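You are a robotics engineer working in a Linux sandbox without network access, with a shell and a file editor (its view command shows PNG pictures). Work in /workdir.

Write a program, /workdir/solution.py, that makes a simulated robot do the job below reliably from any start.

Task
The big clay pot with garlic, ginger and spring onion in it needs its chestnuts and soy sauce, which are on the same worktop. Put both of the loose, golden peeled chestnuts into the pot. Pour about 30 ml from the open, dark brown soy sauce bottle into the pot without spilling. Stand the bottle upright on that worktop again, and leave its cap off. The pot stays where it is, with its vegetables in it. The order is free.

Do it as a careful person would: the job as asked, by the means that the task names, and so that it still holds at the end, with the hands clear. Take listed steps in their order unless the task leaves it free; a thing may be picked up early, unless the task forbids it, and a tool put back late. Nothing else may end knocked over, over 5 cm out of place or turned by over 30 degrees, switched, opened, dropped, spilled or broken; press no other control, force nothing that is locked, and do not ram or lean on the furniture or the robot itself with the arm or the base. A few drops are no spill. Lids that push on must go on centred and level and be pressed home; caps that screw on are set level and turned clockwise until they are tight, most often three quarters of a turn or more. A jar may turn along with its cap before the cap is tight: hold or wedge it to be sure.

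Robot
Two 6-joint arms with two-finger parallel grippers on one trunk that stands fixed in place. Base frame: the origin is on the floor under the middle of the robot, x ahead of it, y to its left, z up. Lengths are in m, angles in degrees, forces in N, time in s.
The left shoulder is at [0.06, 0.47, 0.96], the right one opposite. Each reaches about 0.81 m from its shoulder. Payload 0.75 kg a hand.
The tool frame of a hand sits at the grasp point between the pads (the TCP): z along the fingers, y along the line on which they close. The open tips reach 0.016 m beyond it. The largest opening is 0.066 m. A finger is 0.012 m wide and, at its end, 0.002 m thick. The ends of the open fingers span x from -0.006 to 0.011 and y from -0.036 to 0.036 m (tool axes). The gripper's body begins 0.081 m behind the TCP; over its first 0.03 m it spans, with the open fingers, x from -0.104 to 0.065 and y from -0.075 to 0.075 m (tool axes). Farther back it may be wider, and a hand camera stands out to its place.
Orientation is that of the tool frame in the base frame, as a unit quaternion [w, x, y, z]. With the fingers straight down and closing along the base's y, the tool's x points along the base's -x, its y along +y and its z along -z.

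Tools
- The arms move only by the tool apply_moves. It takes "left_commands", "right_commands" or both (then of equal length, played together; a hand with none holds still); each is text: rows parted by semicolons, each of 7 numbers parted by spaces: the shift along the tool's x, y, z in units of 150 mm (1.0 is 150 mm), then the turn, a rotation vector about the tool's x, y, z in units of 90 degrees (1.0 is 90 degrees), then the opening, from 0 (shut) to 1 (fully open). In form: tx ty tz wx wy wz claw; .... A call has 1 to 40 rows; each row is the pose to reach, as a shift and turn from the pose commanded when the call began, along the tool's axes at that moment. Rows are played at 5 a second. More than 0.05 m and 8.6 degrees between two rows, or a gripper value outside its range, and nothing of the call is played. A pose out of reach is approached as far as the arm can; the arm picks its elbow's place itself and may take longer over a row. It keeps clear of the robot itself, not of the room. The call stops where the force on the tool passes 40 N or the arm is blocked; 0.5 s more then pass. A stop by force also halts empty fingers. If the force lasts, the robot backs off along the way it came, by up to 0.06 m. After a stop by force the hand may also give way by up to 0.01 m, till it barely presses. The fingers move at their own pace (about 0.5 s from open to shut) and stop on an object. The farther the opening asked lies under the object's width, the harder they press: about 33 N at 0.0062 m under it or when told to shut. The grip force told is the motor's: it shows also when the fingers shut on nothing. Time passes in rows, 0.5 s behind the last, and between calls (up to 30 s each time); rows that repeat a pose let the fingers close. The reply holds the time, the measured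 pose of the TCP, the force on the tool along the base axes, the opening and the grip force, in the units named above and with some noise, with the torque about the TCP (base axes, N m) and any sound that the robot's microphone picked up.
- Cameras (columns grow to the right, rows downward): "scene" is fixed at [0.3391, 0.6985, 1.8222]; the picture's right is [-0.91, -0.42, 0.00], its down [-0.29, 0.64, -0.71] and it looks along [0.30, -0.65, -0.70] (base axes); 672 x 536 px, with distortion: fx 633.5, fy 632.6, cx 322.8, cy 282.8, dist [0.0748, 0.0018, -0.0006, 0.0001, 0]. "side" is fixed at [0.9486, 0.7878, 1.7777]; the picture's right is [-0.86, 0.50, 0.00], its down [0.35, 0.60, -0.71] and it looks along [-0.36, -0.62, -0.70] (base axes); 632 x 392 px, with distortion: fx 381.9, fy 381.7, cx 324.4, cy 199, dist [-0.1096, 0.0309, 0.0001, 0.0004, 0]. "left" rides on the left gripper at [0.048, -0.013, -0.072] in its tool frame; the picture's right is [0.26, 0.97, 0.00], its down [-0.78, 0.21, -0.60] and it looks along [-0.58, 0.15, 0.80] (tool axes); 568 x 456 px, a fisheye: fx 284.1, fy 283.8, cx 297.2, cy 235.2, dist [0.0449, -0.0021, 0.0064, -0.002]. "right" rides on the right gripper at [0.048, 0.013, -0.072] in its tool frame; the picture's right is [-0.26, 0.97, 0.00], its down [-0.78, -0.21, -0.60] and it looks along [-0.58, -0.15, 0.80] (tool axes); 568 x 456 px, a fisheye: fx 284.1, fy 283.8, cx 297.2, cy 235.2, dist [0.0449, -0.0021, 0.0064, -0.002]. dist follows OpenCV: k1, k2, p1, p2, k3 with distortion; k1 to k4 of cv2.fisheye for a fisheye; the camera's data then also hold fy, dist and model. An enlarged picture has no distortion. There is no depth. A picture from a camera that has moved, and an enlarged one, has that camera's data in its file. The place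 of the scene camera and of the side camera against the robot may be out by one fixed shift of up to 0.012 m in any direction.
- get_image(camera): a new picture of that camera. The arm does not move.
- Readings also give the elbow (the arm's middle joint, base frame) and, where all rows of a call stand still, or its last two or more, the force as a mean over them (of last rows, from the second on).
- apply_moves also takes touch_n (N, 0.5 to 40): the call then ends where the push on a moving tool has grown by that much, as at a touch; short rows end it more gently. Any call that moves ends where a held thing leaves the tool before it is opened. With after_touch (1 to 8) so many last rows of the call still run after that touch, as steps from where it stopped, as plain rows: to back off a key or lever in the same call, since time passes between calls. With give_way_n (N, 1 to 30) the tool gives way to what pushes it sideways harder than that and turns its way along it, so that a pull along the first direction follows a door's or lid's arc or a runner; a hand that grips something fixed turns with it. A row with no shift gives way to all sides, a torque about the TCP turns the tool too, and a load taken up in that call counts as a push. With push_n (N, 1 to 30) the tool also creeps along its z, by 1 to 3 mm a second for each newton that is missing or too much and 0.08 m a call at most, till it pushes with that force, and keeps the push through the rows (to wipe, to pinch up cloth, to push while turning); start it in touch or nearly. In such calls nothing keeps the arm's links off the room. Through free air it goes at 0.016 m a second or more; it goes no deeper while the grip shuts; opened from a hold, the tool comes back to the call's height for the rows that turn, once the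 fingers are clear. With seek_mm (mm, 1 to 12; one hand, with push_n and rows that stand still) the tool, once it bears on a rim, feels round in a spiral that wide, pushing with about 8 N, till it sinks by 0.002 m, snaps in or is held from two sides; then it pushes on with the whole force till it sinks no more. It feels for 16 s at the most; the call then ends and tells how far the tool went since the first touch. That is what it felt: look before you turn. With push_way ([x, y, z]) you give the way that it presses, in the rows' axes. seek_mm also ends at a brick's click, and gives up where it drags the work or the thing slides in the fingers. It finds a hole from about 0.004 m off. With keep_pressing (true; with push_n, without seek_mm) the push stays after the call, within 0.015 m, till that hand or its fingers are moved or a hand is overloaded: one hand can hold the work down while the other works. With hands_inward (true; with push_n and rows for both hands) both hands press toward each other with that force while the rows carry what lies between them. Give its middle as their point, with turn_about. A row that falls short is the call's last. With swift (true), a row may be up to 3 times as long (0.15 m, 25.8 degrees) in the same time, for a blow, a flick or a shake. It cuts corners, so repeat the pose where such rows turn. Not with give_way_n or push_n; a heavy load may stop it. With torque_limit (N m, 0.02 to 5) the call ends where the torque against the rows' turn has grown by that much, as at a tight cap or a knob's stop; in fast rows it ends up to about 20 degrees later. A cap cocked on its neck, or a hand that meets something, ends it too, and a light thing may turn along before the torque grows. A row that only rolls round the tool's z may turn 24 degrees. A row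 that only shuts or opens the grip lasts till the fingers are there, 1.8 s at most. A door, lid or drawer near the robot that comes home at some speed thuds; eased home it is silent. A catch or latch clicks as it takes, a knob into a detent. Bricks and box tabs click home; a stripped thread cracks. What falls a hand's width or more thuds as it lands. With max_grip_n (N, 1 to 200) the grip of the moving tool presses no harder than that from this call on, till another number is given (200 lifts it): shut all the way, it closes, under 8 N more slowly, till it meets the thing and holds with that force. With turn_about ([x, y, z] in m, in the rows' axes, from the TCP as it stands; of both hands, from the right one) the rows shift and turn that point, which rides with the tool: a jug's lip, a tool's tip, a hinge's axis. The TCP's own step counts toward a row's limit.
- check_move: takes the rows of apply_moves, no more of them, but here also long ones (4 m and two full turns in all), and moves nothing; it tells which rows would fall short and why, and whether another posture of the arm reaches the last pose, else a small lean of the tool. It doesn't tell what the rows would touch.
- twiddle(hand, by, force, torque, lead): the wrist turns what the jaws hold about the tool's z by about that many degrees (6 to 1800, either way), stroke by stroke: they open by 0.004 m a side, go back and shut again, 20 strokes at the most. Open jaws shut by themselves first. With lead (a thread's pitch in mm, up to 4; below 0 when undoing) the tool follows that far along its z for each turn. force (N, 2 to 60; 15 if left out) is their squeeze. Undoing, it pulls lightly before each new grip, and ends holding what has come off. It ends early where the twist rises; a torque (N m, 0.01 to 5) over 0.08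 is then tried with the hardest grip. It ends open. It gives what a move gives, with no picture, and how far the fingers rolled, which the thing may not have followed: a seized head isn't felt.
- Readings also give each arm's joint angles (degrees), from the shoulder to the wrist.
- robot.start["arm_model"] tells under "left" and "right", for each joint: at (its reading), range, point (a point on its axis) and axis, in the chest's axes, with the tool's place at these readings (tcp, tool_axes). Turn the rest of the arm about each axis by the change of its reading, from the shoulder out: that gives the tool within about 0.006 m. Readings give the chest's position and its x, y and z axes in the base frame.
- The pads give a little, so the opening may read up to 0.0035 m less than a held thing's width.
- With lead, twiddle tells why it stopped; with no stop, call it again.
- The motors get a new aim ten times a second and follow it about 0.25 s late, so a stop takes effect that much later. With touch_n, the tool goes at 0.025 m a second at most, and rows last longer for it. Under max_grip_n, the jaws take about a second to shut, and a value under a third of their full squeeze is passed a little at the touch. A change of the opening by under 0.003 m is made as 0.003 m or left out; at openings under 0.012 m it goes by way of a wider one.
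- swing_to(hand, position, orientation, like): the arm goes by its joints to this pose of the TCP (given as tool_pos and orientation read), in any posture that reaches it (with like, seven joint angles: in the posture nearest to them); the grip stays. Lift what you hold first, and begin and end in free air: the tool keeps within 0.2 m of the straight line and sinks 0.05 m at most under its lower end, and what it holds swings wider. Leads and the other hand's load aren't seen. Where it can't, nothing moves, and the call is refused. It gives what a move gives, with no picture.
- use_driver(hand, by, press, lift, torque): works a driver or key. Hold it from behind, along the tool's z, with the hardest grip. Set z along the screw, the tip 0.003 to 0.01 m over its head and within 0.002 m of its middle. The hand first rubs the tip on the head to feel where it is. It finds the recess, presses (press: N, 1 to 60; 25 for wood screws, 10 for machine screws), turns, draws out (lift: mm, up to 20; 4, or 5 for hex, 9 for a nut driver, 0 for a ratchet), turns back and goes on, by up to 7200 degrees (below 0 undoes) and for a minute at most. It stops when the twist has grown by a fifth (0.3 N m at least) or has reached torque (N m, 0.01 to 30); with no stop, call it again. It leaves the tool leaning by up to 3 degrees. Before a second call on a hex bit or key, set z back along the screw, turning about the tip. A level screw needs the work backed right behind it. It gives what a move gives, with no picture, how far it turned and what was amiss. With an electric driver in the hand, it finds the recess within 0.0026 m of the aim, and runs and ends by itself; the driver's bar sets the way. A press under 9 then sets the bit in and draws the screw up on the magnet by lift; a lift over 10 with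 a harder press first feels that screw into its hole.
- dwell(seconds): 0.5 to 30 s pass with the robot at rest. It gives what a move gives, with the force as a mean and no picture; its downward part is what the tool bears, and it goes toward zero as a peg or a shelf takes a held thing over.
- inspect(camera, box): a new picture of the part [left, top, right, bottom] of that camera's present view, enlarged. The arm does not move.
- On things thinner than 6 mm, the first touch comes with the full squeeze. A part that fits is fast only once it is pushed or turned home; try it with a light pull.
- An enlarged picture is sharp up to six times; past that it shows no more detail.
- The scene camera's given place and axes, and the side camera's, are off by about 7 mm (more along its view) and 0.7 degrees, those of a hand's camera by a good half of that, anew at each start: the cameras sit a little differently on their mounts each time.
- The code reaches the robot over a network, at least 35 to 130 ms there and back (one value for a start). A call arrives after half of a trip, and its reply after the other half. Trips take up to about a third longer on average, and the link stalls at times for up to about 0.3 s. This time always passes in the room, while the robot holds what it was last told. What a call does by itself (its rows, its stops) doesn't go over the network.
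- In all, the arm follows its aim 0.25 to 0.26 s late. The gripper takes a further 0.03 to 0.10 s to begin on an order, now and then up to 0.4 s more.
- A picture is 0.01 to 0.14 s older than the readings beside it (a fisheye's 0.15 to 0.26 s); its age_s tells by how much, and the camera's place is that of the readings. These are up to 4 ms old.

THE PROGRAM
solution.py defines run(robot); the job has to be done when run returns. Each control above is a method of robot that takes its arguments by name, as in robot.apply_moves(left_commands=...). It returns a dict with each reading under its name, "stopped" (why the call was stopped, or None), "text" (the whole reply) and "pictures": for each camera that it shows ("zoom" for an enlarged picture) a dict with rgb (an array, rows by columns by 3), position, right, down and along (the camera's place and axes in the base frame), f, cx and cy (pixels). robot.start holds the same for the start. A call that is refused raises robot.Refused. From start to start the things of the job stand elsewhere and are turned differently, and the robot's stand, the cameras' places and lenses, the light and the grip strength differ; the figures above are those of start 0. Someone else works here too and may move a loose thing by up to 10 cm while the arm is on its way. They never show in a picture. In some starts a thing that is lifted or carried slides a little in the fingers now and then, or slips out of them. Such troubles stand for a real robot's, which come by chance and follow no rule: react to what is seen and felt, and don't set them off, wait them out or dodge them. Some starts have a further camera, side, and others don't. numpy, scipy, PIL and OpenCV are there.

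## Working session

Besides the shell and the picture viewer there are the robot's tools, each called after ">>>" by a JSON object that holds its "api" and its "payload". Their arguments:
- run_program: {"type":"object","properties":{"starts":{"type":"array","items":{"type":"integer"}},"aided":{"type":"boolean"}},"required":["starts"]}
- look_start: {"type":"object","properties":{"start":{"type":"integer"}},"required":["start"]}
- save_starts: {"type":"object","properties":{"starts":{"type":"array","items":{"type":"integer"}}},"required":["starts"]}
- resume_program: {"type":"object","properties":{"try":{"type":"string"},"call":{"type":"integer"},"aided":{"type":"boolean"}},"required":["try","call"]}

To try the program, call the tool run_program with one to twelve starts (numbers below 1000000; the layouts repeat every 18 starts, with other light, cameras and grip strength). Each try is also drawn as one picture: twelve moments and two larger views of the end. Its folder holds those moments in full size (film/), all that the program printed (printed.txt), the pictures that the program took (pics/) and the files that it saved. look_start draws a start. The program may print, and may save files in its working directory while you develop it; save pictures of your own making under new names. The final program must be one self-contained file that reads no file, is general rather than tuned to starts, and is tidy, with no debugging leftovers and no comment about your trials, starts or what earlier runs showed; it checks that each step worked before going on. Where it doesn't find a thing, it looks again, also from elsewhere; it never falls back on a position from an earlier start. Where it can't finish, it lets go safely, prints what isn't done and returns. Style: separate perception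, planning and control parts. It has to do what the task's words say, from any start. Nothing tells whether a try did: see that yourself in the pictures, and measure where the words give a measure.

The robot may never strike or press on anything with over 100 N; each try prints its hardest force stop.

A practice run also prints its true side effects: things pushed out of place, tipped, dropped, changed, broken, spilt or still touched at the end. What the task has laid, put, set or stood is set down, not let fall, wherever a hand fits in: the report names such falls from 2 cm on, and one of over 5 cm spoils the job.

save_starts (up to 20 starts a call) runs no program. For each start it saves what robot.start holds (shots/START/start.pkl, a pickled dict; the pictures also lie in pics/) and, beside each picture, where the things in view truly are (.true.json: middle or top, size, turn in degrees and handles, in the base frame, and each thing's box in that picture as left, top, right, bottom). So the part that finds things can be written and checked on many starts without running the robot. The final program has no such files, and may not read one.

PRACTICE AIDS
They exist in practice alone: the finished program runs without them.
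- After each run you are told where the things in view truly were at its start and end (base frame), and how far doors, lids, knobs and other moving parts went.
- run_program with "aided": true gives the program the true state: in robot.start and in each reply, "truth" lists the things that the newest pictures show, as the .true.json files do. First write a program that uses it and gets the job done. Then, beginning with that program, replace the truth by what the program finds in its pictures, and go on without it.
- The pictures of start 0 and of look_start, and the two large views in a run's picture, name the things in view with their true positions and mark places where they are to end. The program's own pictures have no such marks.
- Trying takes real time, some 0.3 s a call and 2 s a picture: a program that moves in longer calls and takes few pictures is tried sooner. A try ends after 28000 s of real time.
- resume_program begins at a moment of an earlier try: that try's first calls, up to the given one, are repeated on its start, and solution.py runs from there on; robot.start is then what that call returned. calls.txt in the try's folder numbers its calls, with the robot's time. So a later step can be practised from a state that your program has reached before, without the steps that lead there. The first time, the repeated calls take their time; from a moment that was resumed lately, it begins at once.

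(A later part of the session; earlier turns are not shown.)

```bash
cd /workdir && cat src/4_ctrl.py && cat dev/trace.py && ./mk.sh dev/trace.py && tail -5 solution.py
```

```text
# ======================================================================================
# Control
# ======================================================================================

class Arm:
    """One arm: `aim` is the pose it was told, `pose` its reading put right by what it has seen."""

    FELL_SHORT = "fell short of a pose"

    def __init__(self, robot, side):
        self.robot, self.side = robot, side
        self.kin = Kinematics(robot.start, side)
        self.tilt = np.eye(3)              # how the hand lies against its reading, about the wrist
        self.mount_error, self.mount_score = np.zeros(3), 0.0
        self.pot = None                    # the pot as this arm last saw it
        self.read(robot.start)
        self.home = self.pose
        self.adopt_reading()
        self.opening = min(self.width, FULL_OPENING)

    def read(self, reply):
        self.reply = reply
        w, x, y, z = reply[self.side + "_orientation"]
        self.reading = Pose(np.array(reply[self.side + "_tool_pos"]),
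                            Rotation.from_quat([x, y, z, w]).as_matrix())
        self.width = reply[self.side + "_grip_width"]
        self.squeeze = reply[self.side + "_gripper_force"]
        mirror = 1 if self.side == "right" else -1
        angles = np.radians(reply[self.side + "_joint angles"])
        self.q_read = angles[[0, 1, 3, 4, 5, 6]] * [mirror, 1, 1, mirror, 1, mirror]
        return reply

    @property
    def pose(self):
        return self.kin.about_wrist(self.reading, self.tilt)

    def grips(self, least, most=FULL_OPENING):
        """Whether the fingers press on something of such a width."""
        return self.opening == 0 and self.squeeze > 4 and least < self.width < most

    def adopt_reading(self):
        self.aim, self.q = self.reading, self.kin.joints(self.reading, self.q_read)

    def adopt_short_row(self, before, row, missing):
        """A row that falls short ends its call and leaves the command part of the way there."""
        length = np.linalg.norm(self.kin.pose(row).p - self.kin.pose(before).p)
        self.q = row + (before - row) * missing / max(length, missing, 1e-6)
        self.aim = self.kin.pose(self.q)

    def send(self, joint_rows, **options):
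        """Sends joint rows as tool rows; returns why they were stopped, if they were."""
        for first in range(0, len(joint_rows), 40):
            batch = joint_rows[first:first + 40]
            poses = [self.kin.pose(q) for q in batch]
            rows = [np.r_[self.aim.to_tool(pose.p) / 0.15,
                          Rotation.from_matrix(self.aim.R.T @ pose.R).as_rotvec() / (np.pi / 2),
                          self.opening / FULL_OPENING] for pose in poses]
            text = ";".join(" ".join("%.5f" % v for v in row) for row in rows)
            reply = self.read(self.robot.apply_moves(**{self.side + "_commands": text}, **options))
            if reply["stopped"]:
                self.adopt_reading()
                return reply["stopped"]
            short = re.search(r"row (\d+):.*?short by ([\d.]+) m", reply["text"])
            if short:
                self.adopt_short_row(*[self.q, *batch][int(short[1]) - 1:][:2], float(short[2]))
                return self.FELL_SHORT
            self.aim, self.q = poses[-1], batch[-1]
        return None

    def play(self, joint_rows, **options):
        """Plays joint rows to their end, or raises Trouble."""
        for _ in range(12):
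            stopped = self.send(joint_rows, **options)
            if not stopped:
                return
            # With the elbow nearly straight, the joints' friction alone reads as a great force.
            friction = "force" in stopped and self.q_read[2] < np.radians(55)
            if not friction and stopped != self.FELL_SHORT:
                break
            nearest = np.abs(np.array(joint_rows) - self.q).sum(1).argmin()
            onward = min(nearest + (0 if friction else 2), len(joint_rows) - 1)
            rejoin = self.kin.path(self.q, [self.kin.pose(joint_rows[onward])], 0.008, 3.0)
            joint_rows = [*rejoin, *joint_rows[onward + 1:]]
        raise Trouble("the %s arm %s" % (self.side, stopped))

    def follow(self, *aims, step=0.035, swing=7.0):
        self.play(self.kin.path(self.q, aims, step, swing))

    def calmed(self, aim, goal):
        """A straight wrist would whirl round to follow a small turn out of the arm's plane."""
        if abs(self.kin.swivel(goal)) < 0.5 and abs(self.kin.joints(aim, self.q)[4]) < 0.45:
            return Pose(aim.p, turn(-UP * np.radians(self.kin.swivel(aim))) @ aim.R)
        return aim

    def move(self, *goals, **pace):
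        self.follow(*(self.calmed(self.kin.about_wrist(goal, self.tilt.T), goal)
                      for goal in goals), **pace)

    def correction(self, goal, gain=1.0):
        """The aim that makes up for the difference between the hand's pose and a goal."""
        pose = self.pose
        p = self.aim.p + gain * (goal.p - pose.p)
        p[2] = max(p[2], self.reading.p[2] + goal.p[2] - pose.p[2] - 0.009)    # never lean down
        return self.calmed(Pose(p, self.aim.R @ pose.R.T @ goal.R), goal)

    def settle(self, goal, within=0.002, tries=4, step=0.015):
        """Steps toward a goal till the soft joints have really got there; returns the miss."""
        gain, miss = 1.0, np.linalg.norm(goal.p - self.pose.p)
        for _ in range(tries):
            self.follow(self.correction(goal, gain), step=step, swing=4.0)
            before, miss = miss, np.linalg.norm(goal.p - self.pose.p)
            if miss < within:
                break
            gain = 1.8 if 0.6 * before < miss < 0.008 else 1.0
        return miss

    def set_down(self, goal):
        """Sinks toward a goal, and a little past it, till what is held bears on something."""
        for _ in range(8):
            above = self.pose.p[2] - goal.p[2]
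            if self.reading.p[2] - self.aim.p[2] > 0.009 or above < -0.012:
                return
            aim = self.correction(goal, 0.7) if above > 0.008 else self.aim
            depth = min(self.reading.p[2] - above - 0.011, self.aim.p[2] - 0.006)
            self.follow(Pose(at_height(aim.p, depth), aim.R), step=0.008)
        raise Trouble("the %s hand does not get down" % self.side)

    def nudge(self, shift, step=0.015):
        self.follow(self.calmed(self.aim.shifted(shift), self.aim), step=step)

    def set_jaws(self, opening, force=None):
        self.opening = float(np.clip(opening, 0, FULL_OPENING))
        self.play([self.q], **({"max_grip_n": force} if force else {}))

    def roll(self, angle, rows=1):
        """Turns the last joint alone."""
        self.play([self.q + np.r_[np.zeros(5), np.radians(angle) * row / rows]
                   for row in range(1, rows + 1)])

    def rest(self, seconds):
        for _ in range(round(seconds / 2)):
            self.read(self.robot.dwell(seconds=2))

    def view(self, picture):
        camera = Camera(picture)
        camera.position = camera.position + self.reading.R @ self.mount_error
        camera.swing(self.reading.backed(self.kin.HAND).p, self.tilt)
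        return camera

    def look(self):
        return self.view(self.robot.get_image(camera=self.side)["pictures"][self.side])

    def enlarge(self, camera, points):
        """An enlarged picture of the part of this hand's view that holds the points."""
        reply = self.robot.inspect(camera=self.side, box=camera.box(points))
        return self.view(reply["pictures"]["zoom"])

    def look_and_calibrate(self):
        """A picture; till that is sure, it also finds the camera's place by the open fingers."""
        camera = self.look()
        if self.mount_score < 0.75 and self.width > FULL_OPENING - 0.001:
            camera.position = camera.position - self.pose.R @ self.mount_error
            error, score = mount_error(camera, self.pose, self.width)
            if score > max(self.mount_score, 0.5):
                self.mount_error, self.mount_score = error, score
            camera.position = camera.position + self.pose.R @ self.mount_error
        return camera

    def level(self, body, camera):
        """Takes a standing thing's axis for the vertical; returns the thing as it then lies."""
        extra, wrist = turn_between(body.axis, UP), self.reading.backed(self.kin.HAND).p
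        self.tilt = extra @ self.tilt
        camera.swing(wrist, extra)
        return Body(wrist + extra @ (body.foot - wrist), UP)


class FlowMeter:
    """Keeps count of the sauce poured, in two ways that have different errors.

    One adds up the drops that a hand at rest sees fall.  The other takes from the first of
    them the tilt at which the sauce runs over, and works out what more tilt has freed since.
    """

    MOVE_TIME, STOP_TIME = 0.72, 0.3       # s: of a move of one row, and till a stream is stopped
    ML_PER_DEGREE, DRAIN_TIME = 14.5, 3.0
    FIRST_ML, STEADY_FLOW = 6.0, 1.9
    LAST_DROPS = 1.5                       # ml that leave the neck while it is tipped back

    def __init__(self, watcher, mouth):
        self.watcher, self.wide = watcher, watcher.look()
        self.box = [at_height(mouth, watcher.pot.foot[2]) + [x, y, z]
                    for x in (-0.05, 0.05) for y in (-0.05, 0.05) for z in (0.02, 0.15)]
        self.stream = StreamWatch(self.glance(), watcher.pot, mouth)
        self.times, self.flows, self.moves = [], [], 0
        self.brims = np.arange(50, 100, 0.02)      # tilts at which the sauce may run over,
        self.drained = np.zeros_like(self.brims)   # what has run out for each of them,
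        self.brim = -1                             # and the index of the one that fits
        self.seen = 0.0
        self.amount = 0.0                  # with what will still fall if the pour is stopped now

    @property
    def running(self):
        return self.seen > self.FIRST_ML

    def glance(self):
        return self.watcher.enlarge(self.wide, self.box)

    def period(self, now):
        """The time from picture to picture; only the replies to moves tell the robot's time."""
        if not self.times:
            return 0.12
        watching = now - self.times[0] - self.moves * self.MOVE_TIME
        return max(watching / (len(self.times) + self.moves - 1), 0.03)

    def count(self, time, flow, tilt):
        if self.times:
            span = max(time - self.times[-1], 0)
            freed = np.maximum(self.ML_PER_DEGREE * (tilt - self.brims) - self.drained, 0)
            self.drained += freed * (1 - np.exp(-span / self.DRAIN_TIME))
            was_running = self.running
            self.seen += span * (flow + self.flows[-1]) / 2
            if not was_running:
                self.brim = np.abs(self.drained - self.seen).argmin()
        self.times.append(time)
        self.flows.append(flow)

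    def watch(self, now, tilt, enough):
        """Watches after a move till there is `enough`, or the stream thins out."""
        period = self.period(now)
        second = int(np.clip(round(1 / period), 4, 16))
        self.moves += 1
        for count in range(1, 8 * second):
            self.count(now + count * period, self.stream.flow(self.glance()), tilt)
            flow = np.mean(self.flows[-second:])
            self.amount = (0.4 * self.seen + 0.6 * self.drained[self.brim]
                           + flow * self.STOP_TIME + self.LAST_DROPS * self.running)
            if self.amount > enough or count >= second and flow < self.STEADY_FLOW:
                break




# ---- development tracing (not part of the solution) ----
import time as _time, re as _re
_S={'text':{},'t0':_time.time(),'n':0,'t':0,'seen':[]}
def _fmt(x):
    if isinstance(x,Body): return 'Body(%s ax %s)'%(np.round(x.foot,4),np.round(np.degrees(x.axis[:2]),1)) if x.axis[2]>.9 else 'Body(%s %s)'%(np.round(x.foot,4),np.round(x.axis,3))
    if isinstance(x,Pose): return 'Pose(%s y%.0f p%.0f)'%(np.round(x.p,4),bearing(x.R[:,2]),np.degrees(np.arcsin(-x.R[2,2])))
    if isinstance(x,Blob): return 'Blob(%s %s)'%(np.round(x.radii,4),x.clean)
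    if isinstance(x,(tuple,list)): return '('+', '.join(_fmt(v) for v in x)+')'
    if isinstance(x,np.ndarray) and x.shape==(3,3): return 'axes(y%.0f p%.0f)'%(bearing(x[:,2]),np.degrees(np.arcsin(-x[2,2])))
    if isinstance(x,(np.ndarray,float,np.floating)): return str(np.round(x,4))
    if isinstance(x,Arm): return x.side
    if isinstance(x,Camera): return 'cam'
    return str(x)
def log(*a):
    with open('log.txt','a') as f: f.write(' '.join(_fmt(x) for x in a)+'\n')
def _wrap(name):
    f=globals()[name]
    def g(*a,**k):
        t=_time.process_time(); r=f(*a,**k); log('   ',name,r,'(%.1fs)'%(_time.process_time()-t) if _time.process_time()-t>.5 else ''); return r
    globals()[name]=g
for _n in 'refind_pot refind_held find_pot find_bottle refind_bottle sauce_level mount_error find_nuts locate_nut nut_blob plan_nut_release plan_bottle_grasp'.split(): _wrap(_n)
def _wrapm(cls,name,enter=True,leave=False):
    f=getattr(cls,name)
    def g(self,*a,**k):
        if enter: log('==',name,*[x for x in a if not isinstance(x,list)][:4],'wall %d'%(_time.time()-_S['t0']))
        r=f(self,*a,**k)
        if leave: log('   ',name,'->',r)
        return r
    setattr(cls,name,g)
for _c,_ns in ((Worktop,'survey park'),(Chestnuts,'pick take hand_over lay_down let_go'),(Sauce,'gauge serve grasp lift pour stand')):
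    for _n in _ns.split(): _wrapm(_c,_n)
import pickle as _pk
_sw,_th,_up=StreamWatch.__init__,StreamWatch.flow,FlowMeter.watch
def _sw2(self,camera,pot,spot):
    _sw(self,camera,pot,spot); _S.setdefault('flows',[]).append(dict(pot=tuple(pot),spot=spot,cam=dict(camera.__dict__,rgb=None),n=[_S['n']],t=[],tilt=[],m=[]))
def _th2(self,camera):
    r=_th(self,camera); f=_S['flows'][-1]; f['n'].append(_S['n']); f['m'].append(r); return r
def _up2(self,time,*most):
    f=_S['flows'][-1]; k=len(f['m']); f.setdefault('k',[]).append(k); _S['quiet']=True; _up(self,time,*most); r=self.amount; _S['quiet']=False; f['t'].append(time); f['tilt'].append(_S['T']); f['total']=_S['sauce'].poured
    log('    seen %.1f model %.1f'%(self.seen,self.drained[self.brim]),'burst %.1f max %.2f n%d poured %.1f'%(r,max(f['m'][k:]),len(f['m'])-k,_S['sauce'].poured),'veg z',_S.pop('vz','')); f['times']=self.times; _pk.dump(_S['flows'],open('flow.pkl','wb'))
StreamWatch.__init__,StreamWatch.flow,FlowMeter.watch=_sw2,_th2,_up2
_lev=Arm.level
def _level(self,body,camera):
    r=_lev(self,body,camera); log('    level',self,r,'tilt',np.round(np.degrees(Rotation.from_matrix(self.tilt).as_rotvec()),1),'in tool',np.round(self.pose.to_tool(r.foot+UP*.078)*1000,1)); return r
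Arm.level=_level
_tilt_of=tilt_of
_play=Arm.send
def _p(self,rows,**k):
    w0=_time.time(); t0=(_S.get('last') or {'t':0})['t']
    try: return _play(self,rows,**k)
    finally:
        if _S.get('sauce') and _S['sauce'].held: _S['T']=tilt_of(self.pose,_S['sauce'].held)
        r=_S['last']; e=np.degrees(Rotation.from_matrix(self.aim.R.T@self.reading.R).as_rotvec())
        log(' #%d t%.1f'%(_S['n'],r['t']),self.side[0],'n%d'%len(rows),'W%.0f'%((_time.time()-w0)/(.5+.2*len(rows))),self.pose,'err',np.round((self.reading.p-self.aim.p)*1000),np.round(e,1),'F',np.round(r[self.side+'_contact_force']),'w',self.width,'g%.0f'%r[self.side+'_gripper_force'],'q',np.round(np.degrees(self.q_read)).astype(int),*(['T%.2f'%tilt_of(self.pose,_S['sauce'].held)] if _S.get('sauce') and _S['sauce'].held and _S['sauce'].holds(self) else []),r['stopped'] or '')
Arm.send=_p
_rest=Arm.rest
def _rest2(self,sec):
    w=_time.time(); _rest(self,sec); log(' #%d t%.1f'%(_S['n'],self.reply['t']),'r n0',self.pose,'err [0 0 0] rest wall %d'%(_time.time()-w),*_S.pop('dw',[]))
Arm.rest=_rest2
class _Robot:
    def __init__(s,r): s._r=r; s.start=r.start; s.Refused=r.Refused
    def __getattr__(s,n):
        f=getattr(s._r,n)
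        def g(**k):
            w0=_time.time(); r=f(**k); _S['n']+=1
            if n=='dwell': _S.setdefault('dw',[]).append('%.0f%s'%((_time.time()-w0)/k['seconds'],'T'*r['text'].count('thud')))
            _S['last']=r if 't' in r else _S.get('last')
            if n in('get_image','inspect'):
                tr=[(t['name'][:9],t['centre'],t.get('tilt','')) for t in r.get('truth',[]) if t["name"] in("peeled chestnut","soy sauce bottle","clay pot")]
                for t in r.get('truth',[]):
                    if t['name'][:3] in('gar','gin','spr'): _S['vz']=max(_S.get('vz',0),t['centre'][2])
                new=[t for t in tr if t not in _S['seen']]; _S['seen']+=new
                if not _S.get('quiet'): log(' #%d'%_S['n'],n,k.get('camera'),*([str(new).replace("'","")] if new else []))
            else:
                extra=[l for l in r['text'].split('\n') if l.strip() and not _re.match(r'(t|left_[a-z_ ]+|right_[a-z_ ]+|chest [a-z]+): |\w+ joints allow',l)]
                extra=[l[:300] for l in extra if _S['text'].setdefault(_re.sub(r'[-0-9.]+','',l),[]).append(1) or len(_S['text'][_re.sub(r'[-0-9.]+','',l)])<7]
                if extra: log('   TEXT',*extra)
            return r
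        return g
_si=Sauce.__init__
def _si2(self,w): _si(self,w); _S['sauce']=self
Sauce.__init__=_si2
_run=run
_print=print
def print(*a): log('PRINT',*a); _print(*a)
def run(robot):
    try: _run(_Robot(robot))
    except Exception as e:
        import traceback; log(traceback.format_exc()); _print('CRASH',repr(e))
def print(*a): log('PRINT',*a); _print(*a)
def run(robot):
    try: _run(_Robot(robot))
    except Exception as e:
        import traceback; log(traceback.format_exc()); _print('CRASH',repr(e))
```

>>> {"api": "run_program", "payload": {"starts": [5016,5017,5018,5019,5020,5021,5022,5023,5024,5025,5026,5027]}}

```text
start 5016: the program ran to its end; ended at 312 s after 310 calls; force stops 0; side effects: spring onion was pushed out of place; picture: runs/039_start5016/film.png
truly, at the start (base frame, m): peeled chestnut middle [0.571, 0.247, 0.921], turned 80.0 degrees; clay pot middle [0.62, 0.02, 0.965], turned 180.0 degrees; peeled chestnut middle [0.653, 0.323, 0.921], turned 151.0 degrees; soy sauce bottle middle [0.592, -0.208, 1.004], turned -93.0 degrees; sink unit worktop top [0.808, 0.033, 0.91], turned -90.0 degrees; rear left burner knob middle [0.413, -0.521, 0.866], turned to 0.0 degrees (shut 0.0, open 270.0); front left burner knob middle [0.413, -0.404, 0.866], turned to 0.0 degrees (shut 0.0, open 270.0); oven dial middle [0.413, -0.658, 0.866], turned to 0.0 degrees (shut 0.0, open 270.0); medium burner cap middle [0.598, -0.428, 0.918], turned -180.0 degrees
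truly, at the end (base frame, m): peeled chestnut middle [0.627, 0.036, 0.932], turned 101.0 degrees; clay pot middle [0.62, 0.02, 0.965], turned 180.0 degrees; peeled chestnut middle [0.614, -0.001, 0.932], turned 100.0 degrees; soy sauce bottle middle [0.597, -0.205, 1.004], turned -103.0 degrees; sink unit worktop top [0.808, 0.033, 0.91], turned -90.0 degrees; rear left burner knob middle [0.413, -0.521, 0.866], turned to 0.0 degrees (shut 0.0, open 270.0); front left burner knob middle [0.413, -0.404, 0.866], turned to 0.0 degrees (shut 0.0, open 270.0); oven dial middle [0.413, -0.658, 0.866], turned to 0.0 degrees (shut 0.0, open 270.0); medium burner cap middle [0.598, -0.428, 0.918], turned -180.0 degrees
truly, parts that move: rear left burner knob turns from 0 (shut) to 270 (open) degrees: 0 at the start, 0 to 0 on the way, 0 at the end; front left burner knob turns from 0 (shut) to 270 (open) degrees: 0 at the start, 0 to 0 on the way, 0 at the end; oven dial turns from 0 (shut) to 270 (open) degrees: 0 at the start, 0 to 0 on the way, 0 at the end; kettle switch turns from 0 (shut) to 14 (open) degrees: 0 at the start, 0 to 0 on the way, 0 at the end
sauce: the bottle slid down in the fingers
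about 29 ml of sauce poured
Done.

start 5017: the program ran to its end; ended at 304 s after 276 calls; force stops 0; side effects: none; picture: runs/039_start5017/film.png
truly, at the start (base frame, m): peeled chestnut middle [0.57, 0.232, 0.921], turned 59.0 degrees; clay pot middle [0.626, -0.09, 0.965], turned -5.0 degrees; peeled chestnut middle [0.638, 0.151, 0.921], turned 14.0 degrees; soy sauce bottle middle [0.633, -0.329, 1.004], turned 83.0 degrees; sink unit worktop top [0.808, -0.067, 0.91], turned -90.0 degrees; garlic clove middle [0.539, -0.103, 0.934], turned -74.0 degrees; garlic clove middle [0.545, -0.061, 0.936], turned -149.0 degrees; garlic clove middle [0.563, -0.112, 0.929], turned 1.0 degrees; spring onion piece middle [0.557, -0.088, 0.93], turned 154.0 degrees; garlic clove middle [0.565, -0.139, 0.931], turned 165.0 degrees; ginger slice middle [0.561, -0.081, 0.924], turned -6.0 degrees; ginger slice middle [0.56, -0.03, 0.933], turned -21.0 degrees; garlic clove middle [0.578, -0.064, 0.93], turned -76.0 degrees; spring onion piece middle [0.591, -0.095, 0.927], turned -116.0 degrees; spring onion piece middle [0.601, -0.097, 0.931], turned -112.0 degrees
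truly, at the end (base frame, m): peeled chestnut middle [0.672, -0.092, 0.932], turned -158.0 degrees; clay pot middle [0.626, -0.09, 0.965], turned -5.0 degrees; peeled chestnut middle [0.645, -0.057, 0.932], turned -139.0 degrees; soy sauce bottle middle [0.635, -0.327, 1.004], turned 84.0 degrees; sink unit worktop top [0.808, -0.067, 0.91], turned -90.0 degrees; garlic clove middle [0.548, -0.111, 0.931], turned -65.0 degrees; garlic clove middle [0.547, -0.063, 0.934], turned -148.0 degrees; garlic clove middle [0.569, -0.14, 0.931], turned -154.0 degrees; spring onion piece middle [0.561, -0.094, 0.928], turned 157.0 degrees; ginger slice middle [0.567, -0.08, 0.931], turned -16.0 degrees; garlic clove middle [0.573, -0.114, 0.929], turned 9.0 degrees; ginger slice middle [0.559, -0.035, 0.931], turned -25.0 degrees; garlic clove middle [0.583, -0.066, 0.93], turned -64.0 degrees; spring onion piece middle [0.596, -0.097, 0.928], turned -109.0 degrees; spring onion piece middle [0.604, -0.098, 0.932], turned -110.0 degrees; garlic clove middle [0.591, -0.042, 0.93], turned -161.0 degrees
truly, parts that move: front left burner knob turns from 0 (shut) to 270 (open) degrees: 0 at the start, 0 to 0 on the way, 0 at the end; kettle switch turns from 0 (shut) to 14 (open) degrees: 0 at the start, 0 to 0 on the way, 0 at the end
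about 32 ml of sauce poured
Done.

start 5018: the program ran to its end; ended at 299 s after 315 calls; force stops 0; side effects: none; picture: runs/039_start5018/film.png
truly, at the start (base frame, m): peeled chestnut middle [0.541, 0.25, 0.921], turned 5.0 degrees; clay pot middle [0.62, -0.03, 0.965], turned 180.0 degrees; peeled chestnut middle [0.616, 0.249, 0.921], turned 55.0 degrees; soy sauce bottle middle [0.562, -0.298, 1.004], turned -81.0 degrees; sink unit worktop top [0.808, -0.017, 0.91], turned -90.0 degrees; front left burner knob middle [0.413, -0.454, 0.866], turned to 0.0 degrees (shut 0.0, open 270.0); rear left burner knob middle [0.413, -0.571, 0.866], turned to 0.0 degrees (shut 0.0, open 270.0); medium burner cap middle [0.598, -0.478, 0.918], turned -180.0 degrees; oven dial middle [0.413, -0.708, 0.866], turned to 0.0 degrees (shut 0.0, open 270.0)
truly, at the end (base frame, m): peeled chestnut middle [0.65, -0.04, 0.94], turned -89.0 degrees; clay pot middle [0.62, -0.03, 0.965], turned 180.0 degrees; peeled chestnut middle [0.638, 0.019, 0.933], turned -160.0 degrees; soy sauce bottle middle [0.564, -0.299, 1.004], turned -79.0 degrees; sink unit worktop top [0.808, -0.017, 0.91], turned -90.0 degrees; front left burner knob middle [0.413, -0.454, 0.866], turned to 0.0 degrees (shut 0.0, open 270.0); rear left burner knob middle [0.413, -0.571, 0.866], turned to 0.0 degrees (shut 0.0, open 270.0); medium burner cap middle [0.598, -0.478, 0.918], turned -180.0 degrees; oven dial middle [0.413, -0.708, 0.866], turned to 0.0 degrees (shut 0.0, open 270.0); left burner grate middle [0.703, -0.466, 0.926], turned 180.0 degrees
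truly, parts that move: front left burner knob turns from 0 (shut) to 270 (open) degrees: 0 at the start, 0 to 0 on the way, 0 at the end; rear left burner knob turns from 0 (shut) to 270 (open) degrees: 0 at the start, 0 to 0 on the way, 0 at the end; oven dial turns from 0 (shut) to 270 (open) degrees: 0 at the start, 0 to 0 on the way, 0 at the end
about 32 ml of sauce poured
Done.

start 5019: the program ran to its end; ended at 330 s after 432 calls; force stops 0; side effects: none; picture: runs/039_start5019/film.png
truly, at the start (base frame, m): peeled chestnut middle [0.615, 0.276, 0.921], turned 9.0 degrees; clay pot middle [0.62, -0.03, 0.965], turned 180.0 degrees; peeled chestnut middle [0.515, 0.207, 0.921], turned -125.0 degrees; soy sauce bottle middle [0.527, -0.268, 1.004], turned 137.0 degrees; sink unit worktop top [0.808, -0.017, 0.91], turned -90.0 degrees; front left burner knob middle [0.413, -0.454, 0.866], turned to 0.0 degrees (shut 0.0, open 270.0); rear left burner knob middle [0.413, -0.571, 0.866], turned to 0.0 degrees (shut 0.0, open 270.0); medium burner cap middle [0.598, -0.478, 0.918], turned -180.0 degrees; oven dial middle [0.413, -0.708, 0.866], turned to 0.0 degrees (shut 0.0, open 270.0); garlic clove middle [0.576, 0.026, 0.926], turned 111.0 degrees; ginger slice middle [0.57, 0.001, 0.924], turned 180.0 degrees
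truly, at the end (base frame, m): peeled chestnut middle [0.597, 0.01, 0.937], turned 131.0 degrees; clay pot middle [0.62, -0.03, 0.965], turned -180.0 degrees; peeled chestnut middle [0.626, -0.062, 0.932], turned 97.0 degrees; soy sauce bottle middle [0.526, -0.269, 1.004], turned 133.0 degrees; sink unit worktop top [0.808, -0.017, 0.91], turned -90.0 degrees; front left burner knob middle [0.413, -0.454, 0.866], turned to 0.0 degrees (shut 0.0, open 270.0); rear left burner knob middle [0.413, -0.571, 0.866], turned to 0.0 degrees (shut 0.0, open 270.0); medium burner cap middle [0.598, -0.478, 0.918], turned -180.0 degrees; oven dial middle [0.413, -0.708, 0.866], turned to 0.0 degrees (shut 0.0, open 270.0); ginger slice middle [0.552, -0.007, 0.925], turned 116.0 degrees; garlic clove middle [0.562, 0.02, 0.926], turned 117.0 degrees
truly, parts that move: front left burner knob turns from 0 (shut) to 270 (open) degrees: 0 at the start, 0 to 0 on the way, 0 at the end; rear left burner knob turns from 0 (shut) to 270 (open) degrees: 0 at the start, 0 to 0 on the way, 0 at the end; oven dial turns from 0 (shut) to 270 (open) degrees: 0 at the start, 0 to 0 on the way, 0 at the end
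chestnut: the left arm stopped in row 10 (left hand): the held thing left the tool; the commanded pose is now the measured one
about 27 ml of sauce poured
Done.

start 5020: the program ran to its end; ended at 254 s after 382 calls; force stops 0; side effects: none; picture: runs/039_start5020/film.png
truly, at the start (base frame, m): peeled chestnut middle [0.588, 0.288, 0.921], turned 178.0 degrees; clay pot middle [0.62, 0.02, 0.965], turned 180.0 degrees; peeled chestnut middle [0.595, 0.238, 0.921], turned -93.0 degrees; soy sauce bottle middle [0.578, -0.208, 1.004], turned 33.0 degrees; sink unit worktop top [0.808, 0.033, 0.91], turned -90.0 degrees; rear left burner knob middle [0.413, -0.521, 0.866], turned to 0.0 degrees (shut 0.0, open 270.0); front left burner knob middle [0.413, -0.404, 0.866], turned to 0.0 degrees (shut 0.0, open 270.0); oven dial middle [0.413, -0.658, 0.866], turned to 0.0 degrees (shut 0.0, open 270.0); medium burner cap middle [0.598, -0.428, 0.918], turned -180.0 degrees
truly, at the end (base frame, m): peeled chestnut middle [0.653, 0.027, 0.94], turned -172.0 degrees; clay pot middle [0.62, 0.02, 0.965], turned 180.0 degrees; peeled chestnut middle [0.623, -0.016, 0.932], turned -95.0 degrees; soy sauce bottle middle [0.581, -0.204, 1.004], turned 34.0 degrees; sink unit worktop top [0.808, 0.033, 0.91], turned -90.0 degrees; rear left burner knob middle [0.413, -0.521, 0.866], turned to 0.0 degrees (shut 0.0, open 270.0); front left burner knob middle [0.413, -0.404, 0.866], turned to 0.0 degrees (shut 0.0, open 270.0); oven dial middle [0.413, -0.658, 0.866], turned to 0.0 degrees (shut 0.0, open 270.0); medium burner cap middle [0.598, -0.428, 0.918], turned -180.0 degrees; rear right burner knob middle [0.413, -0.795, 0.866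], turned to 0.0 degrees (shut 0.0, open 270.0)
truly, parts that move: rear left burner knob turns from 0 (shut) to 270 (open) degrees: 0 at the start, 0 to 0 on the way, 0 at the end; front left burner knob turns from 0 (shut) to 270 (open) degrees: 0 at the start, 0 to 0 on the way, 0 at the end; oven dial turns from 0 (shut) to 270 (open) degrees: 0 at the start, 0 to 0 on the way, 0 at the end; rear right burner knob turns from 0 (shut) to 270 (open) degrees: 0 at the start, 0 to 0 on the way, 0 at the end
about 30 ml of sauce poured
Done.

start 5021: the program ran to its end; ended at 257 s after 283 calls; force stops 3, the hardest at 40 N; side effects: ginger slice was pushed out of place; ginger slice is still touched; picture: runs/039_start5021/film.png
truly, at the start (base frame, m): peeled chestnut middle [0.533, 0.314, 0.921], turned -85.0 degrees; clay pot middle [0.62, 0.02, 0.965], turned 180.0 degrees; peeled chestnut middle [0.635, 0.311, 0.921], turned -108.0 degrees; soy sauce bottle middle [0.537, -0.216, 1.004], turned 28.0 degrees; sink unit worktop top [0.808, 0.033, 0.91], turned -90.0 degrees; rear left burner knob middle [0.413, -0.521, 0.866], turned to 0.0 degrees (shut 0.0, open 270.0); front left burner knob middle [0.413, -0.404, 0.866], turned to 0.0 degrees (shut 0.0, open 270.0); oven dial middle [0.413, -0.658, 0.866], turned to 0.0 degrees (shut 0.0, open 270.0); medium burner cap middle [0.598, -0.428, 0.918], turned -180.0 degrees; garlic clove middle [0.576, 0.076, 0.926], turned 111.0 degrees; ginger slice middle [0.57, 0.051, 0.924], turned 180.0 degrees; ginger slice middle [0.607, 0.109, 0.935], turned 169.0 degrees; spring onion piece middle [0.557, 0.017, 0.926], turned -113.0 degrees; spring onion piece middle [0.568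, 0.028, 0.927], turned -107.0 degrees; spring onion piece middle [0.607, 0.09, 0.931], turned 5.0 degrees; spring onion piece middle [0.585, 0.037, 0.928], turned 61.0 degrees
truly, at the end (base frame, m): peeled chestnut middle [0.647, 0.033, 0.94], turned -101.0 degrees; clay pot middle [0.62, 0.02, 0.965], turned 180.0 degrees; peeled chestnut middle [0.627, -0.006, 0.935], turned 177.0 degrees; soy sauce bottle middle [0.539, -0.215, 1.004], turned 27.0 degrees; sink unit worktop top [0.808, 0.033, 0.91], turned -90.0 degrees; rear left burner knob middle [0.413, -0.521, 0.866], turned to 0.0 degrees (shut 0.0, open 270.0); front left burner knob middle [0.413, -0.404, 0.866], turned to 0.0 degrees (shut 0.0, open 270.0); oven dial middle [0.413, -0.658, 0.866], turned to 0.0 degrees (shut 0.0, open 270.0); medium burner cap middle [0.598, -0.428, 0.918], turned -180.0 degrees; spring onion piece middle [0.537, 0.016, 0.926], turned -82.0 degrees; spring onion piece middle [0.548, 0.024, 0.926], turned 93.0 degrees; garlic clove middle [0.586, 0.073, 0.932], turned -84.0 degrees; spring onion piece middle [0.557, 0.025, 0.925], turned 96.0 degrees; ginger slice middle [0.61, 0.099, 0.929], turned 157.0 degrees; spring onion piece middle [0.605, 0.08, 0.929], turned 169.0 degrees; spring onion piece middle [0.605, 0.071, 0.924], turned -4.0 degrees
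truly, parts that move: rear left burner knob turns from 0 (shut) to 270 (open) degrees: 0 at the start, 0 to 0 on the way, 0 at the end; front left burner knob turns from 0 (shut) to 270 (open) degrees: 0 at the start, 0 to 0 on the way, 0 at the end; oven dial turns from 0 (shut) to 270 (open) degrees: 0 at the start, 0 to 0 on the way, 0 at the end; rear right burner knob turns from 0 (shut) to 270 (open) degrees: 0 at the start, 0 to 0 on the way, 0 at the end
about 27 ml of sauce poured
Done.

start 5022: the program ran to its end; ended at 320 s after 335 calls; force stops 0; side effects: none; picture: runs/039_start5022/film.png
truly, at the start (base frame, m): peeled chestnut middle [0.569, 0.232, 0.921], turned 56.0 degrees; clay pot middle [0.62, -0.08, 0.965], turned 180.0 degrees; peeled chestnut middle [0.637, 0.15, 0.921], turned 43.0 degrees; soy sauce bottle middle [0.661, -0.32, 1.004], turned -67.0 degrees; sink unit worktop top [0.808, -0.067, 0.91], turned -90.0 degrees; front left burner knob middle [0.413, -0.504, 0.866], turned to 0.0 degrees (shut 0.0, open 270.0); rear left burner knob middle [0.413, -0.621, 0.866], turned to 0.0 degrees (shut 0.0, open 270.0); medium burner cap middle [0.598, -0.528, 0.918], turned -180.0 degrees; oven dial middle [0.413, -0.758, 0.866], turned to 0.0 degrees (shut 0.0, open 270.0)
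truly, at the end (base frame, m): peeled chestnut middle [0.657, -0.081, 0.939], turned -133.0 degrees; clay pot middle [0.62, -0.08, 0.965], turned -180.0 degrees; peeled chestnut middle [0.638, -0.038, 0.935], turned -107.0 degrees; soy sauce bottle middle [0.665, -0.318, 1.004], turned -67.0 degrees; sink unit worktop top [0.808, -0.067, 0.91], turned -90.0 degrees; front left burner knob middle [0.413, -0.504, 0.866], turned to 0.0 degrees (shut 0.0, open 270.0); rear left burner knob middle [0.413, -0.621, 0.866], turned to 0.0 degrees (shut 0.0, open 270.0); medium burner cap middle [0.598, -0.528, 0.918], turned -180.0 degrees; oven dial middle [0.413, -0.758, 0.866], turned to 0.0 degrees (shut 0.0, open 270.0)
truly, parts that move: front left burner knob turns from 0 (shut) to 270 (open) degrees: 0 at the start, 0 to 0 on the way, 0 at the end; rear left burner knob turns from 0 (shut) to 270 (open) degrees: 0 at the start, 0 to 0 on the way, 0 at the end; oven dial turns from 0 (shut) to 270 (open) degrees: 0 at the start, 0 to 0 on the way, 0 at the end; kettle switch turns from 0 (shut) to 14 (open) degrees: 0 at the start, 0 to 0 on the way, 0 at the end; kettle lid turns from 0 (shut) to 82 (open) degrees: -0 at the start, -0 to -0 on the way, -0 at the end
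about 31 ml of sauce poured
Done.

start 5023: the program ran to its end; ended at 256 s after 369 calls; force stops 0; side effects: none; picture: runs/039_start5023/film.png
truly, at the start (base frame, m): peeled chestnut middle [0.634, 0.285, 0.921], turned 86.0 degrees; clay pot middle [0.629, 0.032, 0.965], turned 170.0 degrees; peeled chestnut middle [0.571, 0.323, 0.921], turned -150.0 degrees; soy sauce bottle middle [0.533, -0.24, 1.004], turned 81.0 degrees; sink unit worktop top [0.808, 0.033, 0.91], turned -90.0 degrees; rear left burner knob middle [0.413, -0.521, 0.866], turned to 0.0 degrees (shut 0.0, open 270.0); front left burner knob middle [0.413, -0.404, 0.866], turned to 0.0 degrees (shut 0.0, open 270.0); oven dial middle [0.413, -0.658, 0.866], turned to 0.0 degrees (shut 0.0, open 270.0); medium burner cap middle [0.598, -0.428, 0.918], turned -180.0 degrees
truly, at the end (base frame, m): peeled chestnut middle [0.626, 0.003, 0.933], turned 92.0 degrees; clay pot middle [0.629, 0.032, 0.965], turned 170.0 degrees; peeled chestnut middle [0.661, 0.048, 0.935], turned -165.0 degrees; soy sauce bottle middle [0.535, -0.238, 1.004], turned 81.0 degrees; sink unit worktop top [0.808, 0.033, 0.91], turned -90.0 degrees; rear left burner knob middle [0.413, -0.521, 0.866], turned to 0.0 degrees (shut 0.0, open 270.0); front left burner knob middle [0.413, -0.404, 0.866], turned to 0.0 degrees (shut 0.0, open 270.0); oven dial middle [0.413, -0.658, 0.866], turned to 0.0 degrees (shut 0.0, open 270.0); medium burner cap middle [0.598, -0.428, 0.918], turned -180.0 degrees
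truly, parts that move: rear left burner knob turns from 0 (shut) to 270 (open) degrees: 0 at the start, 0 to 0 on the way, 0 at the end; front left burner knob turns from 0 (shut) to 270 (open) degrees: 0 at the start, 0 to 0 on the way, 0 at the end; oven dial turns from 0 (shut) to 270 (open) degrees: 0 at the start, 0 to 0 on the way, 0 at the end
about 30 ml of sauce poured
Done.

start 5024: the program ran to its end; ended at 307 s after 375 calls; force stops 0; side effects: none; picture: runs/039_start5024/film.png
truly, at the start (base frame, m): peeled chestnut middle [0.613, 0.232, 0.921], turned 166.0 degrees; clay pot middle [0.636, -0.081, 0.965], turned -6.0 degrees; peeled chestnut middle [0.611, 0.18, 0.921], turned 98.0 degrees; soy sauce bottle middle [0.617, -0.33, 1.004], turned -175.0 degrees; sink unit worktop top [0.808, -0.067, 0.91], turned -90.0 degrees; front left burner knob middle [0.413, -0.504, 0.866], turned to 0.0 degrees (shut 0.0, open 270.0); rear left burner knob middle [0.413, -0.621, 0.866], turned to 0.0 degrees (shut 0.0, open 270.0); medium burner cap middle [0.598, -0.528, 0.918], turned -180.0 degrees; oven dial middle [0.413, -0.758, 0.866], turned to 0.0 degrees (shut 0.0, open 270.0)
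truly, at the end (base frame, m): peeled chestnut middle [0.671, -0.096, 0.932], turned 80.0 degrees; clay pot middle [0.636, -0.081, 0.965], turned -6.0 degrees; peeled chestnut middle [0.64, -0.044, 0.931], turned 160.0 degrees; soy sauce bottle middle [0.622, -0.328, 1.004], turned -175.0 degrees; sink unit worktop top [0.808, -0.067, 0.91], turned -90.0 degrees; front left burner knob middle [0.413, -0.504, 0.866], turned to 0.0 degrees (shut 0.0, open 270.0); rear left burner knob middle [0.413, -0.621, 0.866], turned to 0.0 degrees (shut 0.0, open 270.0); medium burner cap middle [0.598, -0.528, 0.918], turned -180.0 degrees; oven dial middle [0.413, -0.758, 0.866], turned to 0.0 degrees (shut 0.0, open 270.0)
truly, parts that move: front left burner knob turns from 0 (shut) to 270 (open) degrees: 0 at the start, 0 to 0 on the way, 0 at the end; rear left burner knob turns from 0 (shut) to 270 (open) degrees: 0 at the start, 0 to 0 on the way, 0 at the end; oven dial turns from 0 (shut) to 270 (open) degrees: 0 at the start, 0 to 0 on the way, 0 at the end; kettle switch turns from 0 (shut) to 14 (open) degrees: 0 at the start, 0 to 0 on the way, 0 at the end
about 30 ml of sauce poured
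Done.

start 5025: the program ran to its end; ended at 250 s after 400 calls; force stops 0; side effects: spring onion on the floor; picture: runs/039_start5025/film.png
truly, at the start (base frame, m): peeled chestnut middle [0.65, 0.319, 0.921], turned -70.0 degrees; clay pot middle [0.632, 0.061, 0.965], turned 174.0 degrees; peeled chestnut middle [0.514, 0.337, 0.921], turned -139.0 degrees; soy sauce bottle middle [0.669, -0.192, 1.004], turned -157.0 degrees; sink unit worktop top [0.808, 0.033, 0.91], turned -90.0 degrees; rear left burner knob middle [0.413, -0.521, 0.866], turned to 0.0 degrees (shut 0.0, open 270.0); front left burner knob middle [0.413, -0.404, 0.866], turned to 0.0 degrees (shut 0.0, open 270.0); oven dial middle [0.413, -0.658, 0.866], turned to 0.0 degrees (shut 0.0, open 270.0); medium burner cap middle [0.598, -0.428, 0.918], turned -180.0 degrees
truly, at the end (base frame, m): peeled chestnut middle [0.63, 0.037, 0.932], turned -59.0 degrees; clay pot middle [0.632, 0.061, 0.965], turned 174.0 degrees; peeled chestnut middle [0.656, 0.083, 0.932], turned 177.0 degrees; soy sauce bottle middle [0.671, -0.19, 1.004], turned -157.0 degrees; sink unit worktop top [0.808, 0.033, 0.91], turned -90.0 degrees; rear left burner knob middle [0.413, -0.521, 0.866], turned to 0.0 degrees (shut 0.0, open 270.0); front left burner knob middle [0.413, -0.404, 0.866], turned to 0.0 degrees (shut 0.0, open 270.0); oven dial middle [0.413, -0.658, 0.866], turned to 0.0 degrees (shut 0.0, open 270.0); medium burner cap middle [0.598, -0.428, 0.918], turned -180.0 degrees; rear right burner knob middle [0.413, -0.795, 0.866], turned to 0.0 degrees (shut 0.0, open 270.0)
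truly, parts that move: rear left burner knob turns from 0 (shut) to 270 (open) degrees: 0 at the start, 0 to 0 on the way, 0 at the end; front left burner knob turns from 0 (shut) to 270 (open) degrees: 0 at the start, 0 to 0 on the way, 0 at the end; oven dial turns from 0 (shut) to 270 (open) degrees: 0 at the start, 0 to 0 on the way, 0 at the end; kettle switch turns from 0 (shut) to 14 (open) degrees: 0 at the start, 0 to 0 on the way, 0 at the end; kettle lid turns from 0 (shut) to 82 (open) degrees: -0 at the start, -0 to -0 on the way, -0 at the end; rear right burner knob turns from 0 (shut) to 270 (open) degrees: 0 at the start, 0 to 0 on the way, 0 at the end
about 34 ml of sauce poured
Done.

start 5026: the program ran to its end; ended at 291 s after 314 calls; force stops 0; side effects: none; picture: runs/039_start5026/film.png
truly, at the start (base frame, m): peeled chestnut middle [0.575, 0.329, 0.921], turned 51.0 degrees; clay pot middle [0.62, 0.02, 0.965], turned 180.0 degrees; peeled chestnut middle [0.658, 0.301, 0.921], turned -107.0 degrees; soy sauce bottle middle [0.559, -0.244, 1.004], turned -115.0 degrees; sink unit worktop top [0.808, 0.033, 0.91], turned -90.0 degrees; rear left burner knob middle [0.413, -0.521, 0.866], turned to 0.0 degrees (shut 0.0, open 270.0); front left burner knob middle [0.413, -0.404, 0.866], turned to 0.0 degrees (shut 0.0, open 270.0); oven dial middle [0.413, -0.658, 0.866], turned to 0.0 degrees (shut 0.0, open 270.0); medium burner cap middle [0.598, -0.428, 0.918], turned -180.0 degrees; garlic clove middle [0.576, 0.076, 0.926], turned 111.0 degrees; ginger slice middle [0.57, 0.051, 0.924], turned 180.0 degrees; ginger slice middle [0.607, 0.109, 0.935], turned 169.0 degrees; spring onion piece middle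 [0.557, 0.017, 0.926], turned -113.0 degrees; spring onion piece middle [0.568, 0.028, 0.927], turned -107.0 degrees; spring onion piece middle [0.607, 0.09, 0.931], turned 5.0 degrees; spring onion piece middle [0.585, 0.037, 0.928], turned 61.0 degrees
truly, at the end (base frame, m): peeled chestnut middle [0.669, 0.04, 0.933], turned 12.0 degrees; clay pot middle [0.62, 0.02, 0.965], turned 180.0 degrees; peeled chestnut middle [0.623, -0.017, 0.934], turned 13.0 degrees; soy sauce bottle middle [0.561, -0.243, 1.004], turned -115.0 degrees; sink unit worktop top [0.808, 0.033, 0.91], turned -90.0 degrees; rear left burner knob middle [0.413, -0.521, 0.866], turned to 0.0 degrees (shut 0.0, open 270.0); front left burner knob middle [0.413, -0.404, 0.866], turned to 0.0 degrees (shut 0.0, open 270.0); oven dial middle [0.413, -0.658, 0.866], turned to 0.0 degrees (shut 0.0, open 270.0); medium burner cap middle [0.598, -0.428, 0.918], turned -180.0 degrees; garlic clove middle [0.567, 0.068, 0.925], turned -36.0 degrees; spring onion piece middle [0.545, 0.026, 0.926], turned -85.0 degrees; ginger slice middle [0.564, 0.05, 0.927], turned -55.0 degrees; ginger slice middle [0.59, 0.096, 0.928], turned 140.0 degrees; spring onion piece middle [0.591, 0.076, 0.929], turned 65.0 degrees; spring onion piece middle [0.558, 0.011, 0.924], turned -84.0 degrees; spring onion piece middle [0.601, 0.067, 0.925], turned -117.0 degrees
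truly, parts that move: rear left burner knob turns from 0 (shut) to 270 (open) degrees: 0 at the start, 0 to 0 on the way, 0 at the end; front left burner knob turns from 0 (shut) to 270 (open) degrees: 0 at the start, 0 to 0 on the way, 0 at the end; oven dial turns from 0 (shut) to 270 (open) degrees: 0 at the start, 0 to 0 on the way, 0 at the end; kettle switch turns from 0 (shut) to 14 (open) degrees: 0 at the start, 0 to 0 on the way, 0 at the end
chestnut: the left arm stopped in row 5 (left hand): the held thing left the tool; the commanded pose is now the measured one
sauce: the bottle is not where the hand is going
about 27 ml of sauce poured
Done.

start 5027: the program ran to its end; ended at 246 s after 385 calls; force stops 0; side effects: none; picture: runs/039_start5027/film.png
truly, at the start (base frame, m): peeled chestnut middle [0.535, 0.253, 0.921], turned 109.0 degrees; clay pot middle [0.62, 0.02, 0.965], turned 180.0 degrees; peeled chestnut middle [0.553, 0.325, 0.921], turned 29.0 degrees; soy sauce bottle middle [0.683, -0.241, 1.004], turned -110.0 degrees; sink unit worktop top [0.808, 0.033, 0.91], turned -90.0 degrees; rear left burner knob middle [0.413, -0.521, 0.866], turned to 0.0 degrees (shut 0.0, open 270.0); front left burner knob middle [0.413, -0.404, 0.866], turned to 0.0 degrees (shut 0.0, open 270.0); oven dial middle [0.413, -0.658, 0.866], turned to 0.0 degrees (shut 0.0, open 270.0); medium burner cap middle [0.598, -0.428, 0.918], turned -180.0 degrees
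truly, at the end (base frame, m): peeled chestnut middle [0.616, -0.016, 0.932], turned 93.0 degrees; clay pot middle [0.62, 0.02, 0.965], turned 180.0 degrees; peeled chestnut middle [0.651, 0.031, 0.94], turned 24.0 degrees; soy sauce bottle middle [0.686, -0.24, 1.004], turned -110.0 degrees; sink unit worktop top [0.808, 0.033, 0.91], turned -90.0 degrees; rear left burner knob middle [0.413, -0.521, 0.866], turned to 0.0 degrees (shut 0.0, open 270.0); front left burner knob middle [0.413, -0.404, 0.866], turned to 0.0 degrees (shut 0.0, open 270.0); oven dial middle [0.413, -0.658, 0.866], turned to 0.0 degrees (shut 0.0, open 270.0); medium burner cap middle [0.598, -0.428, 0.918], turned -180.0 degrees; rear right burner knob middle [0.413, -0.795, 0.866], turned to 0.0 degrees (shut 0.0, open 270.0)
truly, parts that move: rear left burner knob turns from 0 (shut) to 270 (open) degrees: 0 at the start, 0 to 0 on the way, 0 at the end; front left burner knob turns from 0 (shut) to 270 (open) degrees: 0 at the start, 0 to 0 on the way, 0 at the end; oven dial turns from 0 (shut) to 270 (open) degrees: 0 at the start, 0 to 0 on the way, 0 at the end; kettle switch turns from 0 (shut) to 14 (open) degrees: 0 at the start, 0 to 0 on the way, 0 at the end; kettle lid turns from 0 (shut) to 82 (open) degrees: -0 at the start, -0 to -0 on the way, -0 at the end; rear right burner knob turns from 0 (shut) to 270 (open) degrees: 0 at the start, 0 to 0 on the way, 0 at the end
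about 27 ml of sauce poured
Done.
```

```bash
cd /workdir && for s in runs/039_start*; do echo "== $s"; grep -n -i "thud\|rest wall\|PRINT\|broke" $s/log.txt | cut -c1-220; done
```

```text
== runs/039_start5016
205:PRINT sauce: the bottle slid down in the fingers
314:   TEXT heard: thud
315: #291 t277.2 r n0 Pose([ 0.6587 -0.1154  1.078 ] y11 p18) err [0 0 0] rest wall 1056 74 75 107 94T 37 48 19 5 6 7 12 6 6 6 6 5 9 5
343:PRINT about 29 ml of sauce poured
347:PRINT Done.
== runs/039_start5017
287: #258 t271.0 r n0 Pose([ 0.6462 -0.2391  1.0725] y3 p19) err [0 0 0] rest wall 598 41 69 65 44 20 4 4 7 4 4 4 4 8 4 4 4 4 4
314:PRINT about 32 ml of sauce poured
318:PRINT Done.
== runs/039_start5018
304: #297 t268.1 r n0 Pose([ 0.6397 -0.144   1.0738] y10 p19) err [0 0 0] rest wall 1749 84 73 82 64 57 83 50 27 25 23 33 29 36 41 45 39 43 43
331:PRINT about 32 ml of sauce poured
335:PRINT Done.
== runs/039_start5019
132:   TEXT heard: thud stopped in row 10 (left hand): the held thing left the tool; the commanded pose is now the measured one
134:PRINT chestnut: the left arm stopped in row 10 (left hand): the held thing left the tool; the commanded pose is now the measured one
345: #413 t295.4 r n0 Pose([ 0.6605 -0.172   1.0733] y7 p19) err [0 0 0] rest wall 286 67 4 4 4 7 4 4 4 4 4 6 4 4 3 4 4 9 5
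374:PRINT about 27 ml of sauce poured
378:PRINT Done.
== runs/039_start5020
250: #360 t219.7 r n0 Pose([ 0.6556 -0.1074  1.0768] y12 p18) err [0 0 0] rest wall 913 72 57 55 80 90 32 4 8 5 4 4 17 5 4 4 4 8 4
284:PRINT about 30 ml of sauce poured
288:PRINT Done.
== runs/039_start5021
252:   TEXT heard: thud
253: #264 t222.7 r n0 Pose([ 0.6611 -0.1138  1.0782] y11 p18) err [0 0 0] rest wall 513 88 43T 47 5 11 4 4 4 9 4 4 4 8 4 4 4 4 7
281:PRINT about 27 ml of sauce poured
285:PRINT Done.
== runs/039_start5022
308: #316 t285.4 r n0 Pose([ 0.6496 -0.2135  1.0731] y4 p19) err [0 0 0] rest wall 766 51 54 48 48 68 64 5 7 4 4 4 4 4 6 4 4 4 3
336:PRINT about 31 ml of sauce poured
340:PRINT Done.
== runs/039_start5023
265: #351 t221.4 r n0 Pose([ 0.6531 -0.1082  1.0772] y11 p18) err [0 0 0] rest wall 1537 65 73 112 63 28 21 26 34 27 38 36 48 35 37 40 34 35 16
292:PRINT about 30 ml of sauce poured
296:PRINT Done.
== runs/039_start5024
305: #354 t273.0 r n0 Pose([ 0.6685 -0.2486  1.0735] y1 p19) err [0 0 0] rest wall 706 53 53 79 74 31 4 12 4 4 4 4 5 4 4 4 4 5 7
338:PRINT about 30 ml of sauce poured
342:PRINT Done.
== runs/039_start5025
249:   TEXT heard: thud, thud
250: #382 t217.5 r n0 Pose([ 0.6718 -0.0917  1.0941] y12 p6) err [0 0 0] rest wall 1324 63 39 35 63 39 46 41 58 84 80 27TT 20 13 14 16 11 8 7
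277:PRINT about 34 ml of sauce poured
281:PRINT Done.
== runs/039_start5026
110:   TEXT heard: thud stopped in row 5 (left hand): the held thing left the tool; the commanded pose is now the measured one
112:PRINT chestnut: the left arm stopped in row 5 (left hand): the held thing left the tool; the commanded pose is now the measured one
284: #289 t246.7 r n0 Pose([ 0.6594 -0.1105  1.0762] y11 p18) err [0 0 0] rest wall 342 66 34 4 4 4 11 4 4 4 4 6 4 4 4 3 7 3 3
302:PRINT sauce: the bottle is not where the hand is going
327:PRINT about 27 ml of sauce poured
331:PRINT Done.
== runs/039_start5027
248: #364 t212.1 r n0 Pose([ 0.6494 -0.103   1.069 ] y12 p19) err [0 0 0] rest wall 679 48 78 106 33 10 10 4 4 4 7 4 5 5 9 3 4 4 4
281:PRINT about 27 ml of sauce poured
285:PRINT Done.
```

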